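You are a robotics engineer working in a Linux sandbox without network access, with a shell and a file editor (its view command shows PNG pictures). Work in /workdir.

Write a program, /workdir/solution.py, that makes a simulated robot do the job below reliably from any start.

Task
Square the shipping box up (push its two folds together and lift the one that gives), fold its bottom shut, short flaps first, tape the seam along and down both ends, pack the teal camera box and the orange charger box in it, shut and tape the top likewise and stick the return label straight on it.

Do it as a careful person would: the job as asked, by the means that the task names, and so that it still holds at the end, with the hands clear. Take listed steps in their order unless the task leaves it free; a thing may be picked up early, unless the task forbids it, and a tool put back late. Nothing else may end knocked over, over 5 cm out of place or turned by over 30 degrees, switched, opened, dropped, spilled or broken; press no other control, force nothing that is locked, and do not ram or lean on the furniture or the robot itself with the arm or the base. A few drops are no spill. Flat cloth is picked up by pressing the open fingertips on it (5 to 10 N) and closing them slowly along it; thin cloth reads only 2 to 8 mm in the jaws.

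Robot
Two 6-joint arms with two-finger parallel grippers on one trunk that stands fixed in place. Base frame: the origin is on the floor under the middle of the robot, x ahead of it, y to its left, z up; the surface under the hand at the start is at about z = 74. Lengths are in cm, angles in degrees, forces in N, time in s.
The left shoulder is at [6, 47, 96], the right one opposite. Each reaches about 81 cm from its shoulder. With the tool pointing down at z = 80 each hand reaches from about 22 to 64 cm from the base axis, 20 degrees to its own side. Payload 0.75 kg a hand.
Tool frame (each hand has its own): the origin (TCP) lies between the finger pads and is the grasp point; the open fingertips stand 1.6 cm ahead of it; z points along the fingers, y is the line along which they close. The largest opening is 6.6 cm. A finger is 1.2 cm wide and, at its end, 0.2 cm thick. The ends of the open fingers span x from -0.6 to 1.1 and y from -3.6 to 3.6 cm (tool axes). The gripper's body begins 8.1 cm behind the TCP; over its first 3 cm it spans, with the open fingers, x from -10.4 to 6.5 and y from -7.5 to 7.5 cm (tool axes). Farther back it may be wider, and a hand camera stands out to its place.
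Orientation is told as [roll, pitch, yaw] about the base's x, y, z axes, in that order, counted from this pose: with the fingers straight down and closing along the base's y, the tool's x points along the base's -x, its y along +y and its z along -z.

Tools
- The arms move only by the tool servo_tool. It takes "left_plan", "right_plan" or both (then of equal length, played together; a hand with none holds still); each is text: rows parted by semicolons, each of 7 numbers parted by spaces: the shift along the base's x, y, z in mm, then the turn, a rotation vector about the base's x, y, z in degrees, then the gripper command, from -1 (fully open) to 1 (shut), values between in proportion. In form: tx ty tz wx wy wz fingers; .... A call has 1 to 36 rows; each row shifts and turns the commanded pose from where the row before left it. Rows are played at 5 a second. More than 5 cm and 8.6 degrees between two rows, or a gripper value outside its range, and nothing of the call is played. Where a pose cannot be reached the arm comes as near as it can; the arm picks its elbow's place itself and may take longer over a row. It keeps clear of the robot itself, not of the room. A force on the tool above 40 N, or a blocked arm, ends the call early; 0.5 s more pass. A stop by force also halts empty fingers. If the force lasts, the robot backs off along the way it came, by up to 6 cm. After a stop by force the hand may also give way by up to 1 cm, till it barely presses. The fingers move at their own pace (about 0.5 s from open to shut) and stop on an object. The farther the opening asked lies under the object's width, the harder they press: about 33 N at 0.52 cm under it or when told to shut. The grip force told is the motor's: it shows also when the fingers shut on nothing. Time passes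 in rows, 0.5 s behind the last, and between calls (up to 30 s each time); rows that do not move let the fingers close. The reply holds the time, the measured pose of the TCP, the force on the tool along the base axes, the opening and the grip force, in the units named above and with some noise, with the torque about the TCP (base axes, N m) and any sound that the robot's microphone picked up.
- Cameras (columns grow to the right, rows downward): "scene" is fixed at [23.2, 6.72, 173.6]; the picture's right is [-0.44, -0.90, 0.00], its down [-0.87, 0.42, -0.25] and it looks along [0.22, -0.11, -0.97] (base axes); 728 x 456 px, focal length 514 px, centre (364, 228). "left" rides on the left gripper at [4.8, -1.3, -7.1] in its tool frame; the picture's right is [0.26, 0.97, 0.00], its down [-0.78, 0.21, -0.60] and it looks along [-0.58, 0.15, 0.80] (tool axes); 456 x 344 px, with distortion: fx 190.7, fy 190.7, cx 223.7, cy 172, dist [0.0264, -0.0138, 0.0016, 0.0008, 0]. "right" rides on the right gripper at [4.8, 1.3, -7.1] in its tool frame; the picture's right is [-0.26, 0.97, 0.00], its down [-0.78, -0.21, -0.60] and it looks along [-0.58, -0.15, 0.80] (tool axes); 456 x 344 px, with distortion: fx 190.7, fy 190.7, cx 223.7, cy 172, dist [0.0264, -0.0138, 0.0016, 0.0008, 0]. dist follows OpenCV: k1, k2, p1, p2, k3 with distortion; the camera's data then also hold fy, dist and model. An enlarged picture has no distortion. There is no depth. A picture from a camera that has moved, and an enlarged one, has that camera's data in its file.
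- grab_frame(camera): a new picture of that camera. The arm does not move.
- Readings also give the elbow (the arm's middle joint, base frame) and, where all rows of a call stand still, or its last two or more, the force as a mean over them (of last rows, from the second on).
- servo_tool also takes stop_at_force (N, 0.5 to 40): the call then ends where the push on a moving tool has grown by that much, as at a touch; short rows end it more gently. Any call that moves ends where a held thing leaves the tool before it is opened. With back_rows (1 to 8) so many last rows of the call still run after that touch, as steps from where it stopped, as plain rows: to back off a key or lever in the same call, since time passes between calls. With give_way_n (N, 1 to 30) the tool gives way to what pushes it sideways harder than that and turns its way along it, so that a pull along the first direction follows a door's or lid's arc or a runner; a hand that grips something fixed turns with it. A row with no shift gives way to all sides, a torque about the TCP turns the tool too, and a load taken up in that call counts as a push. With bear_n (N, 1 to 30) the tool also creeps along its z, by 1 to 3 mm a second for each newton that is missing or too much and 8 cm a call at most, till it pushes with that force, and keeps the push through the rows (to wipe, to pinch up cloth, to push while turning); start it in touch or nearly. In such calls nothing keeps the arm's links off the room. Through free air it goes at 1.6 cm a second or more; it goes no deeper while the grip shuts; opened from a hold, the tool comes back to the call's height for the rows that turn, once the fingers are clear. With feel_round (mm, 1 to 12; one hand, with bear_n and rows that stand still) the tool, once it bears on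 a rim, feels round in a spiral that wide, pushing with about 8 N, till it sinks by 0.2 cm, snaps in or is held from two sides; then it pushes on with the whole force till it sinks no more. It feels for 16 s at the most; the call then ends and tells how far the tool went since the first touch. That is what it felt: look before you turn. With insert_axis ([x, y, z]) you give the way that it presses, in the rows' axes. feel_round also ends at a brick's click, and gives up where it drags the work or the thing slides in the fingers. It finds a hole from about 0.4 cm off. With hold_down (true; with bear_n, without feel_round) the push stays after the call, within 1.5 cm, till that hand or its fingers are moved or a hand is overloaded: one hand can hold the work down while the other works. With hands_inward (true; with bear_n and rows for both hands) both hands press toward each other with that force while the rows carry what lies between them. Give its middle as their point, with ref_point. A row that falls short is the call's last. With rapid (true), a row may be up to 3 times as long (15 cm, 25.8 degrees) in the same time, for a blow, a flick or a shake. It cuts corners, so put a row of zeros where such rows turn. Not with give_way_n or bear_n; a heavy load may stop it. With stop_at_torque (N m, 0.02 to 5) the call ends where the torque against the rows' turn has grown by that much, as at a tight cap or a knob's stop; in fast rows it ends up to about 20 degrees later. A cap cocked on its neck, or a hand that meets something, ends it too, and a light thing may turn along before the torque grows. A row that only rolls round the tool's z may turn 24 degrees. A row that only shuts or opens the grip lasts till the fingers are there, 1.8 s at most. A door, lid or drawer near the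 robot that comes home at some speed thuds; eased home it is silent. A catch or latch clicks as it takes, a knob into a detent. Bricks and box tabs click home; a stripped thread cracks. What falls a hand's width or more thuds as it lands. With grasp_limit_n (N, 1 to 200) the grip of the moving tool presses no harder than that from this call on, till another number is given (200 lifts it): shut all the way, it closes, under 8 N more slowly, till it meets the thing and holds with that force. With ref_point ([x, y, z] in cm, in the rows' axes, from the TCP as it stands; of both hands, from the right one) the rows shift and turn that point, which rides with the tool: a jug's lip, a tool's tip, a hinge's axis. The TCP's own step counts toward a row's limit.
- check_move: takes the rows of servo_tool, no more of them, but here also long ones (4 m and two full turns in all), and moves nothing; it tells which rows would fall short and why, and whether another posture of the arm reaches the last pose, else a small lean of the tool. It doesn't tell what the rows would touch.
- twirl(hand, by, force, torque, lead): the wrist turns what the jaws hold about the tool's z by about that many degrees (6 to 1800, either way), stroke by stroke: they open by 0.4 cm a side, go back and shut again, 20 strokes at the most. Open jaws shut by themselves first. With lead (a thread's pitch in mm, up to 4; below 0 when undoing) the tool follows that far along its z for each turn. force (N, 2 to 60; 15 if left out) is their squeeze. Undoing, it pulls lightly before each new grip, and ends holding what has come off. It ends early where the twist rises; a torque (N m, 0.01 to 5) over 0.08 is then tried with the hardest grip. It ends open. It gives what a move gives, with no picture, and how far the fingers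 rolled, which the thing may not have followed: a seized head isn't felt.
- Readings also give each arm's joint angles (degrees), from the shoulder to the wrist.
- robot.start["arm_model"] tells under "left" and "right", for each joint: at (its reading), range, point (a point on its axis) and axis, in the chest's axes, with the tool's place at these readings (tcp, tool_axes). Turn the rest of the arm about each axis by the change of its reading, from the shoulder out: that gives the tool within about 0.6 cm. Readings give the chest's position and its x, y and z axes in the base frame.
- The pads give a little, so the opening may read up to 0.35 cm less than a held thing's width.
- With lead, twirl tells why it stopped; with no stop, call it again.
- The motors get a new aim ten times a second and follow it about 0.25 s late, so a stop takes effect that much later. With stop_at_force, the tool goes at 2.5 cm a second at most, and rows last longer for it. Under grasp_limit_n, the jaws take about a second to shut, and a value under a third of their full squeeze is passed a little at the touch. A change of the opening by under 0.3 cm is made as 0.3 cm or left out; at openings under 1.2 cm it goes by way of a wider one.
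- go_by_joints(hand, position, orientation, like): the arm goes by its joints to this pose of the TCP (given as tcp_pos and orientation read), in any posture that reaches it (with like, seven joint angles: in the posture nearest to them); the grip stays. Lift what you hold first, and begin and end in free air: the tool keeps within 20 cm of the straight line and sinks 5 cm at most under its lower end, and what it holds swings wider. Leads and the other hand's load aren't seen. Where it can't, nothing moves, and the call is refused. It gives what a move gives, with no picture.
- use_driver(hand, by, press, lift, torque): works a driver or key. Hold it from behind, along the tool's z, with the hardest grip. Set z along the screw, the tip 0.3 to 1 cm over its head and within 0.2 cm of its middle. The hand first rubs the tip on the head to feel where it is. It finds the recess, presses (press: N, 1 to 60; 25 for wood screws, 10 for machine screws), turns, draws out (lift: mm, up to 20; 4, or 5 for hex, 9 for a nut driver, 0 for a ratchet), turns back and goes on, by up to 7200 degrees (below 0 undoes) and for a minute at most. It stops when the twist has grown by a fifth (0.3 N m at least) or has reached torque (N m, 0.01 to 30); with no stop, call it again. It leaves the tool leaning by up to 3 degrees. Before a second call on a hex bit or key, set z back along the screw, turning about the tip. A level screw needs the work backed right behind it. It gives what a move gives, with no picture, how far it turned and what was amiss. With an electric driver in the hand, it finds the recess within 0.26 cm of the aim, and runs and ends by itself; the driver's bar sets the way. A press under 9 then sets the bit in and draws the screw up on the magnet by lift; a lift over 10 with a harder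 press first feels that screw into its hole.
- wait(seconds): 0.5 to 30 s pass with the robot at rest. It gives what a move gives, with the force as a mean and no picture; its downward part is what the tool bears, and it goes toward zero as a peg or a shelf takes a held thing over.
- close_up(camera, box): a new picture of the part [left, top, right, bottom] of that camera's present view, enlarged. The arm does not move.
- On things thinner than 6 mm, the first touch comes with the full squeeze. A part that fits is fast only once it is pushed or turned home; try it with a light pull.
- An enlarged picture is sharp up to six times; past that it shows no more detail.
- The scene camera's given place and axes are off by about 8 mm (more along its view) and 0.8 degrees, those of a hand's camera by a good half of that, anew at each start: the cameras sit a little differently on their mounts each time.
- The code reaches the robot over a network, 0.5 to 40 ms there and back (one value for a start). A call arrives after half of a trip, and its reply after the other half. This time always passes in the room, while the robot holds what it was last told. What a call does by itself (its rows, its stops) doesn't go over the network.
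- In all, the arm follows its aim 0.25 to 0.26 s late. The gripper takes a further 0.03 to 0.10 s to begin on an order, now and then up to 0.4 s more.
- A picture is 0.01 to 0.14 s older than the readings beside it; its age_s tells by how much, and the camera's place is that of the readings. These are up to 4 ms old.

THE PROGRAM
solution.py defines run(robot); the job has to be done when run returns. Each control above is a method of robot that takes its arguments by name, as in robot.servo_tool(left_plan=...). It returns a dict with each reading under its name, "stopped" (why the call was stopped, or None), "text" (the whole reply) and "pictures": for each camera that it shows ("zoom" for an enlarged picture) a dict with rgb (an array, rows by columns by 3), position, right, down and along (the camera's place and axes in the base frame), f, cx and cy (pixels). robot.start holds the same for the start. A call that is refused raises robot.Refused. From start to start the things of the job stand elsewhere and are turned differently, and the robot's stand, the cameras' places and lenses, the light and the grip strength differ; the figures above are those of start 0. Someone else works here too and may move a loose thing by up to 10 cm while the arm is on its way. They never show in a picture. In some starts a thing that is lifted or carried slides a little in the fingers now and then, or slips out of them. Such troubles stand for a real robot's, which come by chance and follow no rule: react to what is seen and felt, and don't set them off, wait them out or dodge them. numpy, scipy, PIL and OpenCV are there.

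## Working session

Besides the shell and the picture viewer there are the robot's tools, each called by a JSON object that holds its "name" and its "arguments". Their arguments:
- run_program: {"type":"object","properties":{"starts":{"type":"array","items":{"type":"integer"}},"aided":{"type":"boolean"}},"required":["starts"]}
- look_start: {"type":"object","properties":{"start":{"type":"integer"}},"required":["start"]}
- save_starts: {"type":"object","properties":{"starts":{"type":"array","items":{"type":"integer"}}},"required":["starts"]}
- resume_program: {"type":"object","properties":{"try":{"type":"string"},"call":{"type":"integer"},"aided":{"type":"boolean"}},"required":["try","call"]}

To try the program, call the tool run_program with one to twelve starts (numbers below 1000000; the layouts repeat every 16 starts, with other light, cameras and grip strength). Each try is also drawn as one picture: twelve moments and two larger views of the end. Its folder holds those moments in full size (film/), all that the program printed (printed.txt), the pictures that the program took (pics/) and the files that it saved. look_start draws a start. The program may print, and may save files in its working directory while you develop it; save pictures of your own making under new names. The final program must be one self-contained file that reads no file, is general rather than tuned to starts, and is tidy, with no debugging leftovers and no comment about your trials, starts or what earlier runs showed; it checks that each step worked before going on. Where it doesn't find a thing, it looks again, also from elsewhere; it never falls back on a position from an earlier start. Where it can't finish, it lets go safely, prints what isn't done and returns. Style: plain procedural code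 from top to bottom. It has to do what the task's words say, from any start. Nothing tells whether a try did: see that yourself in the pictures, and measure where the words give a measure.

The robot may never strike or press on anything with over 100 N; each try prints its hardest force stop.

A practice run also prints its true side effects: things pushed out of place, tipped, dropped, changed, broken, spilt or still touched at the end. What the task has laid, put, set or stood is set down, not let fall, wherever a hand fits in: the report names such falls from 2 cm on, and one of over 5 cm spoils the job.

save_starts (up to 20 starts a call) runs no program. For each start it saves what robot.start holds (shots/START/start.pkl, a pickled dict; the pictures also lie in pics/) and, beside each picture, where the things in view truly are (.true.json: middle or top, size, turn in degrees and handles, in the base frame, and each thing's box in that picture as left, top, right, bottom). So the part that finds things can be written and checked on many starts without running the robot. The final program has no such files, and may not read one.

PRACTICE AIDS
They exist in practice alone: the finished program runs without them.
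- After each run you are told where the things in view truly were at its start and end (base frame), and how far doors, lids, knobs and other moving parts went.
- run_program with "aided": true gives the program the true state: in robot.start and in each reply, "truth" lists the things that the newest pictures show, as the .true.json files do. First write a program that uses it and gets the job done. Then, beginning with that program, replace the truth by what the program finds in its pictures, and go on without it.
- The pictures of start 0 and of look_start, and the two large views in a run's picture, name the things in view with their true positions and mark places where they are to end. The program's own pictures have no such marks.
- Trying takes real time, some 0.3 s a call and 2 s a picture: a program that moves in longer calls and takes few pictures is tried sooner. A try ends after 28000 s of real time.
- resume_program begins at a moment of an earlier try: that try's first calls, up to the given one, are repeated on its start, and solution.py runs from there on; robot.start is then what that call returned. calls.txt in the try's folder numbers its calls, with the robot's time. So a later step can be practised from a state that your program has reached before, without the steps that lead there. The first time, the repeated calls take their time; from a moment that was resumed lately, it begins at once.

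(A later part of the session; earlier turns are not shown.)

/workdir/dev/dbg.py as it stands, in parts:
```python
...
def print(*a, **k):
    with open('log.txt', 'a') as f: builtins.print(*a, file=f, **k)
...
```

```bash
cd /workdir; grep -m3 room runs/114_start9/log.txt; ./t 114_start9 157 163 | cut -c1-200;  ./t 114_start19 172 178 | cut -c1-200; grep -h '"by": "[^"]*take_gun\|"right_width": 2\.' runs/099_start3/data.jsonl | python3 -c "
import sys,json
print([json.loads(l)['r']['right_width'] for l in sys.stdin][:30])"
```

```text
MARK make_room 37 t=70
  room 40.0 -11.5 90
  room 40.5 -9.0 90
157 touch:1801 |L p=38.0 -10.9 77.3 e=0.2 -0.2 0.0 F=8 -11 -4 w=6.6 |R p=42.8 -30.6 77.2 e=-0.0 0.0 0.2 F=1 1 6 w=6.58  ||38.5 -11.5 74.2 y-82 t0 wL=2
158 touch:1801 |R p=42.8 -30.6 77.0 e=-0.0 0.0 0.2 F=-1 -1 8 w=6.57  ||38.5 -11.5 74.3 y-82 t1 wL=2
159 touch:1801 |R p=42.8 -30.7 76.8 e=0.0 -0.0 0.3 F=-4 -1 11 w=6.56  ||38.5 -11.5 74.5 y-82 t2 wL=2
160 touch:1801 |R p=42.8 -30.7 76.9 e=-0.1 -0.1 0.1 F=3 1 -2 w=6.6  
161 drag_flat:1801 |L p=38.5 -10.2 77.3 e=-2.0 -1.3 0.0 F=-14 8 16 w=6.5 |R p=42.8 -30.1 77.1 e=0.3 -0.7 0.3 F=2 -3 14 w=6.5  ||38.8 -11.3 74.2 y-83 t0 wL=2
162 drag_flat:1801 |L p=38.6 -10.2 77.3 e=-1.9 -1.2 -0.0 F=-11 7 13 w=6.51 |R p=42.9 -29.9 77.2 e=0.4 -0.5 0.3 F=4 -3 2 w=6.58  ||38.9 -11.3 74.2 y-83 t0 wL=2
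163 drag_flat:1801 |L p=38.6 -10.2 77.2 e=-1.9 -1.2 -0.1 F=-2 -2 28 w=6.51 |R p=42.5 -29.4 86.6 e=-0.0 -0.0 -0.2 F=-1 -0 -7 w=6.6  
172 push_folds:1105 |L p=43.7 9.9 75.6 e=0.4 0.5 0.0 F=-9 12 3 w=0.0 |R p=46.4 -28.9 79.8 e=-0.1 -0.3 -0.4 F=0 -6 -5 w=6.57  ||44.6 -1.8 74.2 y-86 t0 bK=-88 wL=26
173 push_folds:1105 |L p=44.5 9.3 75.4 e=1.1 1.3 -0.1 F=-8 15 4 w=0.0 |R p=46.6 -26.3 86.4 e=0.4 -0.5 0.1 F=-7 -10 6 w=6.57  ||45.1 -2.6 74.2 y-88 t0 bK=-92 wL=54
174 push_folds:1105 |L p=44.8 7.3 75.4 e=1.2 1.2 0.0 F=3 6 3 w=0.0 |R p=46.3 -21.7 89.9 e=0.4 -0.4 0.1 F=-8 -14 5 w=6.57  ||44.4 -4.9 74.5 y-93 t3 bF=3 bK=-112 wL=87
175 push_folds:1105 |L p=44.5 6.3 75.2 e=0.9 1.0 -0.1 F=1 5 2 w=0.0 |R p=45.7 -19.5 89.9 e=-0.0 0.1 -0.2 F=-11 -13 1 w=6.57  ||41.6 -10.0 75.1 y-100 t1 bK=-119 wL=111
176 push_folds:1113  ||40.6 -10.7 75.2 y-100 t3 bK=-115 wL=114
177 push_folds:1114 |R p=46.5 -28.3 81.3 e=-0.0 -0.0 -0.1 F=1 -0 3 w=6.57  ||37.6 -8.3 74.2 y-87 t0 bK=-89 wL=62
178 push_folds:1115 |L p=42.2 22.8 89.1 e=0.0 0.1 -0.4 F=10 -3 -5 w=0.0 |R p=46.8 -32.4 89.2 e=0.0 -0.2 -0.3 F=2 1 -6 w=6.57  ||37.6 -8.3 74.2 y-87 t0 bK=-89 wL=59
[2.17, 2.17, 2.17, 2.17, 2.17, 2.17, 2.17, 2.17, 2.17, 2.19, 2.25, 2.27, 2.28, 2.3, 2.18, 2.17, 2.17, 2.17, 2.17, 2.17, 2.17, 2.17, 2.17, 2.17, 2.17, 2.17, 2.17, 2.17, 2.23, 2.28]
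```

```bash
cd /workdir; wc -l dev/{core,vision,fit,see,steps,job,dbg}.py; cat dev/core.py
```

```text
  382 dev/core.py
  185 dev/vision.py
  196 dev/fit.py
  194 dev/see.py
  604 dev/steps.py
  239 dev/job.py
  107 dev/dbg.py
 1907 total
import math

import cv2
import numpy as np
from scipy import ndimage, optimize
from scipy.spatial.transform import Rotation

HANDS = ('left', 'right')
SIDE = {'left': 1, 'right': -1}
X, Y, Z = np.eye(3)
DOWN = np.diag([-1., 1., -1.])
FREE = np.zeros(3)
EMPTY = (0., FREE, FREE)                    # a hand's load: its weight, its middle and the point that it pushes with
OPEN, SHUT = -1., 1.
TIP = 1.6                                   # fingertips ahead of the TCP
BULK = np.array([(-10.4, 0, -8.1), (-10.4, 0, -11.1), (6.5, 0, -8.1), (0, 7.5, -9.6), (0, -7.5, -9.6), (0, 0, -20)])    # the hand's outline
UPPER, FORE, WRIST, CRANK = 30.585, 30., 20., 11.23
LOWEST = np.array([-175, -104, 2, -175, -105, -175.])
HIGHEST = np.array([175, 70, 178, 175, 126, 175.])
HOME = np.array([15., -19., 102.])                   # shoulder and elbow angles of an arm held high at its side
INWARD = np.array([48., -24., 100.])                 # and of one held high toward the middle
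FRICTION = np.array([.2, .48, .48, .2, .24, .2])     # degrees that a moving joint trails its aim
SAG = np.array([0, .02, .012, .02, .02, 0])          # degrees per cm of lever under gravity
GIVE = np.array([.5, .27, .21, .7, .45, 5.]) / 100     # degrees that a joint yields per N cm
S = {}                                      # what the program knows at the moment


class Amiss(Exception):
    """A step has not done what it should."""


# ---------------------------------------------------------------- geometry

def sin(a):
    return np.sin(np.radians(a))


def cos(a):
    return np.cos(np.radians(a))


def unit(v):
    return np.array(v, float) / np.linalg.norm(v)


def wrap(a, period=360.):
    return (a + period / 2) % period - period / 2


def heading(a):
    return np.array([cos(a), sin(a), 0.])


def bearing(v):
    return math.degrees(math.atan2(v[1], v[0]))


def turn(axis, degrees):
    x, y, z = unit(axis)
    k = np.array([[0, -z, y], [z, 0, -x], [-y, x, 0]])
    return np.eye(3) + sin(degrees) * k + (1 - cos(degrees)) * k @ k


def turn_between(a, b):
    return Rotation.from_matrix(b @ a.T).as_rotvec(degrees=True)


def tool(z, x=None, y=None):
    """Tool axes with the fingers along z, and the tool's x or y as near as can be to the one given."""
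    z = unit(z)
    if x is None:
        x = np.cross(y, z)
    x = unit(x - z * (np.array(x) @ z))
    return np.column_stack([x, np.cross(z, x), z])


def at_tip(point, axes):
    return np.array(point, float) - TIP * axes[:, 2]


def gap(width):
    return 1 - 2 * width / 6.6


# ---------------------------------------------------------------- arms

def chain(hand, q):
    """Joint points, joint axes, TCP and tool axes at these joint angles."""
    s = SIDE[hand]
    shoulder = S['shoulder'][hand]
    m = turn(Z, -s * q[0])
    axes = [-s * Z, m[:, 1], m[:, 1]]
    elbow = shoulder + UPPER * m @ [sin(q[1] + CRANK), 0, cos(q[1] + CRANK)]
    m = m @ turn(Y, q[1] + q[2])
    axes.append(-s * m[:, 2])
    wrist = elbow + FORE * m[:, 2]
    m = m @ turn(Z, -s * q[3])
    axes.append(m[:, 1])
    m = m @ turn(Y, q[4])
    axes.append(-s * m[:, 2])
    m = m @ turn(Z, -s * q[5])
    return np.array([shoulder, shoulder, elbow, wrist, wrist, wrist]), np.array(axes), wrist + WRIST * m[:, 2], m


def solve(hand, pos, axes, near=None):
    """Joint angles for a pose: the posture nearest to near, else both postures; None where it is out of reach."""
    s = SIDE[hand]
    d = pos - WRIST * axes[:, 2] - S['shoulder'][hand]
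    reach = np.linalg.norm(d)
    if not 5 < reach < UPPER + FORE - .1:
        return None
    slope = math.degrees(math.acos(d[2] / reach))
    q1 = slope - CRANK - math.degrees(math.acos((UPPER ** 2 + reach ** 2 - FORE ** 2) / (2 * UPPER * reach)))
    q2 = slope - q1 + math.degrees(math.acos((FORE ** 2 + reach ** 2 - UPPER ** 2) / (2 * FORE * reach)))
    m = (turn(Z, bearing(d)) @ turn(Y, q1 + q2)).T @ axes
    q3, q4, q5 = -s * bearing(m[:, 2]), math.degrees(math.acos(np.clip(m[2, 2], -1, 1))), -s * bearing([-m[2, 0], m[2, 1]])
    both = np.array([[-s * bearing(d), q1, q2, q3, q4, q5], [-s * bearing(d), q1, q2, wrap(q3 + 180), -q4, wrap(q5 + 180)]])
    if near is None:
        return both
    both = near + wrap(both - near)
    return both[np.abs(both - near).sum(1).argmin()]


def slack(q):
    """How many degrees the joints stay from their ends."""
    return -99. if q is None else min((q - LOWEST).min(), (HIGHEST - q).min(), q[2] - 27)


def between(a, b, part):
    return a[0] + (b[0] - a[0]) * part, Rotation.from_rotvec(turn_between(a[1], b[1]) * part, degrees=True).as_matrix() @ a[1]


def trace(hand, poses, q):
    """The least slack of the joints, and of the hand to the robot's own base, on the way through these poses from posture q."""
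    least = slack(q)
    for a, b in zip(poses, poses[1:]):
        count = 1 + int(max(np.linalg.norm(b[0] - a[0]) / 3, np.linalg.norm(turn_between(a[1], b[1])) / 8))
        for k in range(count):
            pos, axes = between(a, b, (k + 1) / count)
            q, last = solve(hand, pos, axes, q), q
            if q is None:
                return -99.
            if pos[0] < 40 and pos[2] < 92:
                pos, axes = chain(hand, q - S['offset'][hand])[2:]
            x, _, z = (pos + BULK @ axes.T).T
            least = min(least, slack(q), 45 - np.abs(q - last).max(), 6 * np.maximum(x - 17.8, z - 83).min())
    return least


def posture(hand, poses):
    """The posture at the first of these poses from which the arm gets through them best, and its slack."""
    both = solve(hand, *poses[0][:2])
    if both is None:
        return None, -99.
    slacks = [trace(hand, poses, q) for q in both]
    best = np.argmax([min(least, 12) - .01 * np.abs(q - S['joints'][hand]).sum() for q, least in zip(both, slacks)])
    return both[best], slacks[best]


def leaning(hand, tip, axes, spare=3):
    """These tool axes, leant toward the shoulder as far as it takes to bring the fingertips to tip."""
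    about = np.cross(tip - S['shoulder'][hand], Z)
    for angle in range(0, 70, 2):
        leant = turn(about, angle) @ axes
        if posture(hand, [(at_tip(tip, leant), leant)])[1] > spare:
            return leant
    return axes


def joints(hand):
    return np.delete(np.array(S['now'][hand + '_joint angles'], float), 2) + S['offset'][hand]


def pose(hand):
    """The TCP and the tool axes, put right by what is known of the joints' zero points."""
    q = joints(hand)
    (pos, axes), true, read = reading(hand), chain(hand, q)[2:], chain(hand, q - S['offset'][hand])[2:]
    return pos + true[0] - read[0], true[1] @ read[1].T @ axes


def call(name, **arguments):
    reply = getattr(S['robot'], name)(**arguments)
    if 'left_tcp_pos' in reply:
        S['now'] = reply
        S['heard'] += str(reply.get('heard') or '')
    return reply


def aim_for(hand, pos, axes, push):
    """The command that brings a soft arm to this pose and makes it push there with this force."""
    last = S['joints'][hand]
    q = solve(hand, pos, axes, last)
    if q is None:
        return pos, axes
    points, joint_axes, tcp, m = chain(hand, q)
    weight, middle, nose = S['load'][hand]
    own, load, levers = (np.cross(joint_axes, tcp + m @ at - points) for at in (FREE, middle, nose))
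    change = q - last + .3 * GIVE * (levers @ (push - S['push'][hand]))
    S['joints'][hand], S['push'][hand] = q, push
    S['lead'][hand] = np.clip(S['lead'][hand] + 3 * change, -FRICTION, FRICTION)
    return chain(hand, q - S['offset'][hand] + S['lead'][hand] + SAG * own[:, 2] + GIVE * (levers @ push + weight * load[:, 2]))[2:]


def resync(hand):
    """After a stop the commanded pose is the one that is read."""
    S['aim'][hand], S['goal'][hand], S['joints'][hand] = reading(hand), pose(hand), joints(hand)
    S['lead'][hand], S['push'][hand] = np.zeros(6), FREE


def row_to(hand, pos, axes, grip, push):
    aim = aim_for(hand, pos, axes, push)
    shift, twist = aim[0] - S['aim'][hand][0], turn_between(S['aim'][hand][1], aim[1])
    part = min(1., 4.95 / max(np.linalg.norm(shift), 1e-9), 8.5 / max(np.linalg.norm(twist), 1e-9))
    S['aim'][hand] = (S['aim'][hand][0] + part * shift,
                      Rotation.from_rotvec(part * twist, degrees=True).as_matrix() @ S['aim'][hand][1])
    S['goal'][hand], S['grip'][hand] = (pos, axes), grip
    return ' '.join('%.3f' % v for v in (*(10 * part * shift), *(part * twist), grip))


def move(step=3.5, twist=7., left=None, right=None, **options):
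    """Take one hand or both through lists of (TCP, axes, grip, push); what is None or left out stays as it is."""
    ways = {hand: way for hand, way in zip(HANDS, (left, right)) if way}
    last = {hand: (*S['goal'][hand], S['grip'][hand], S['push'][hand]) for hand in ways}
    rows = []
    for i in range(max(len(way) for way in ways.values())):
        ends, count = {}, 1
        for hand, way in ways.items():
            given = (*way[min(i, len(way) - 1)], None, None, None)
            ends[hand] = [old if new is None else new for old, new in zip(last[hand], given)]
            count = max(count, np.linalg.norm(ends[hand][0] - last[hand][0]) / step,
                        np.linalg.norm(turn_between(last[hand][1], ends[hand][1])) / twist,
                        np.linalg.norm(ends[hand][3] - last[hand][3]) / 4)
        count = math.ceil(count - 1e-6)
        for k in range(1, count + 1):
            rows.append({hand: (*between(last[hand], end, k / count), end[2], last[hand][3] + (end[3] - last[hand][3]) * k / count)
                         for hand, end in ends.items()})
        last = ends
    for first in range(0, len(rows), 36):
        reply = call('servo_tool', **{hand + '_plan': ';'.join(row_to(hand, *row[hand]) for row in rows[first:first + 36])
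                                      for hand in ways}, **options)
        if reply['stopped'] or 'out of reach' in reply['text']:
            for hand in ways:
                resync(hand)
            if reply['stopped']:
                raise Amiss(reply['stopped'])
            break


def go(hand, pos=None, axes=None, grip=None, push=None, **options):
    move(**{hand: [(pos, axes, grip, push)]}, **options)


def shift(hand, by, **options):
    go(hand, S['goal'][hand][0] + by, **options)


def set_grip(hand, grip, rows=3, **options):
    move(**{hand: [(None, None, grip)] * rows}, **options)


def force(hand):
    return np.array(S['now'][hand + '_contact_force'], float)


def touch(hand, way=-Z, reach=4., step=.25):
    """Feel along this way in short steps till the hand is held up; gives the TCP there."""
    behind, borne = [], []
    for _ in range(int(reach / step)):
        shift(hand, step * way)
        behind.append((S['goal'][hand][0] - pose(hand)[0]) @ way)
        borne.append(-force(hand) @ way)
        if borne[-1] > 20 or (behind[-1] - min(behind) > .25 and borne[-1] > max(min(borne) + 4, 10)):
            shift(hand, -way * behind[-1])
            return S['goal'][hand][0]
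    raise Amiss('the hand met nothing')


def by_joints(hand, q):
    """Send the arm to these joint angles; tells whether it went."""
    like = q - S['offset'][hand]
    pos, axes = chain(hand, like)[2:]
    try:
        call('go_by_joints', hand=hand, position=pos.tolist(), like=np.insert(like, 2, 0).tolist(),
             orientation=Rotation.from_matrix(axes @ DOWN).as_euler('xyz', degrees=True).tolist())
    except S['robot'].Refused:
        return False
    resync(hand)
    S['aim'][hand] = pos, axes
    return True


def swing(hand, q):
    """At the high place, turn the wrist to these angles; a flip is made by the joints, with the wrist nearly straight."""
    twist, bend, roll = S['joints'][hand][3:]
    if bend * q[4] < 0 or abs(twist - q[3]) > 100:
        zero = S['offset'][hand][4]
        glide(**{hand: np.append(HOME, (twist, zero + math.copysign(15, bend), roll))})
        any(by_joints(hand, np.append(HOME, (q[3], zero + math.copysign(bent, q[4]), q[5]))) for bent in (12, 6, 20))
    glide(**{hand: np.append(HOME, q[3:])})


def begin(robot):
    start = robot.start
    S.update(robot=robot, now=start, heard='', held=None, aim={}, goal={}, joints={}, lead={}, push={}, grip=dict.fromkeys(HANDS, OPEN))
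    S['first'] = {name: value for name, value in start.items() if name.startswith(HANDS)}
    S['shoulder'] = {hand: np.array(start['chest position']) + start['arm_model'][hand]['point'][1] for hand in HANDS}
    S['offset'] = dict.fromkeys(HANDS, np.zeros(6))
    S['load'] = dict.fromkeys(HANDS, EMPTY)
    S['cameras'] = start['pictures']
    S['mount'] = dict.fromkeys(S['cameras'], np.zeros(6))
    for hand in HANDS:
        resync(hand)


def glide(**targets):
    """Take the arms to these joint angles, each joint turning evenly."""
    count = max(math.ceil(np.abs(q - S['joints'][hand]).max() / 12) for hand, q in targets.items())
    ways = {hand: [chain(hand, S['joints'][hand] + (q - S['joints'][hand]) * (k + 1) / count)[2:] for k in range(count)]
            for hand, q in targets.items() if np.abs(q - S['joints'][hand]).max() > 1}
    if ways:
        move(**ways, step=4.5, twist=8)


def parked(hand):
    return np.abs(S['joints'][hand][:3] - HOME).max() < 2


def park(*hands):
    glide(**{hand: np.append(HOME, S['joints'][hand][3:]) for hand in hands})


def ready(**ways):
    """By way of the high place at their sides, bring hands to the first of these poses, in the posture that suits the rest."""
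    postures = {hand: posture(hand, way)[0] for hand, way in ways.items()}
    if any(q is None for q in postures.values()):
        raise Amiss('it is out of reach')
    park(*ways)
    for hand, q in postures.items():
        swing(hand, q)
    glide(**postures)
    trim(*ways)


def reading(hand, reply=None):
    """The TCP and the tool axes as they are read."""
    reply = reply or S['now']
    return (np.array(reply[hand + '_tcp_pos'], float),
            Rotation.from_euler('xyz', reply[hand + '_orientation'], degrees=True).as_matrix() @ DOWN)


def pinch(hand, least, most, what):
    """Shut the fingers, and see that they hold something between so thin and so thick."""
    if S['grip'][hand] != SHUT:
        set_grip(hand, SHUT, 5)
    if not least < S['now'][hand + '_width'] < most:
        raise Amiss('the fingers missed ' + what)


def let_go(*hands):
    """Set down what is held, draw the hands back and up from the work, and park them."""
    hands, ways = hands or HANDS, {}
    for hand in hands:
        if S['held'] == hand:
            if S['now'][hand + '_width'] > 1:
                go(hand, push=FREE)
                touch(hand, reach=30, step=.7)
            S['held'], S['load'][hand] = None, EMPTY
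        if not parked(hand):
            (pos, axes), width = pose(hand), S['now'][hand + '_width']
            back = pos - 5 * axes[:, 2] + Z
            ways[hand] = [(pos, axes, gap(min(width + 1.5, 6.6)) if width > .1 else None, FREE)] * 3 + [(back,), (back + 7 * Z,)]
    if ways:
        move(**ways, step=1.5)
    park(*hands)


def trim(*hands):
    """Let the hands come to rest in free air, and take what they are off their goals for a drift of the commanded pose."""
    call('wait', seconds=.5)
    for hand in hands:
        (pos, axes), goal, aim = pose(hand), S['goal'][hand], S['aim'][hand]
        S['aim'][hand] = aim[0] + pos - goal[0], axes @ goal[1].T @ aim[1]
```

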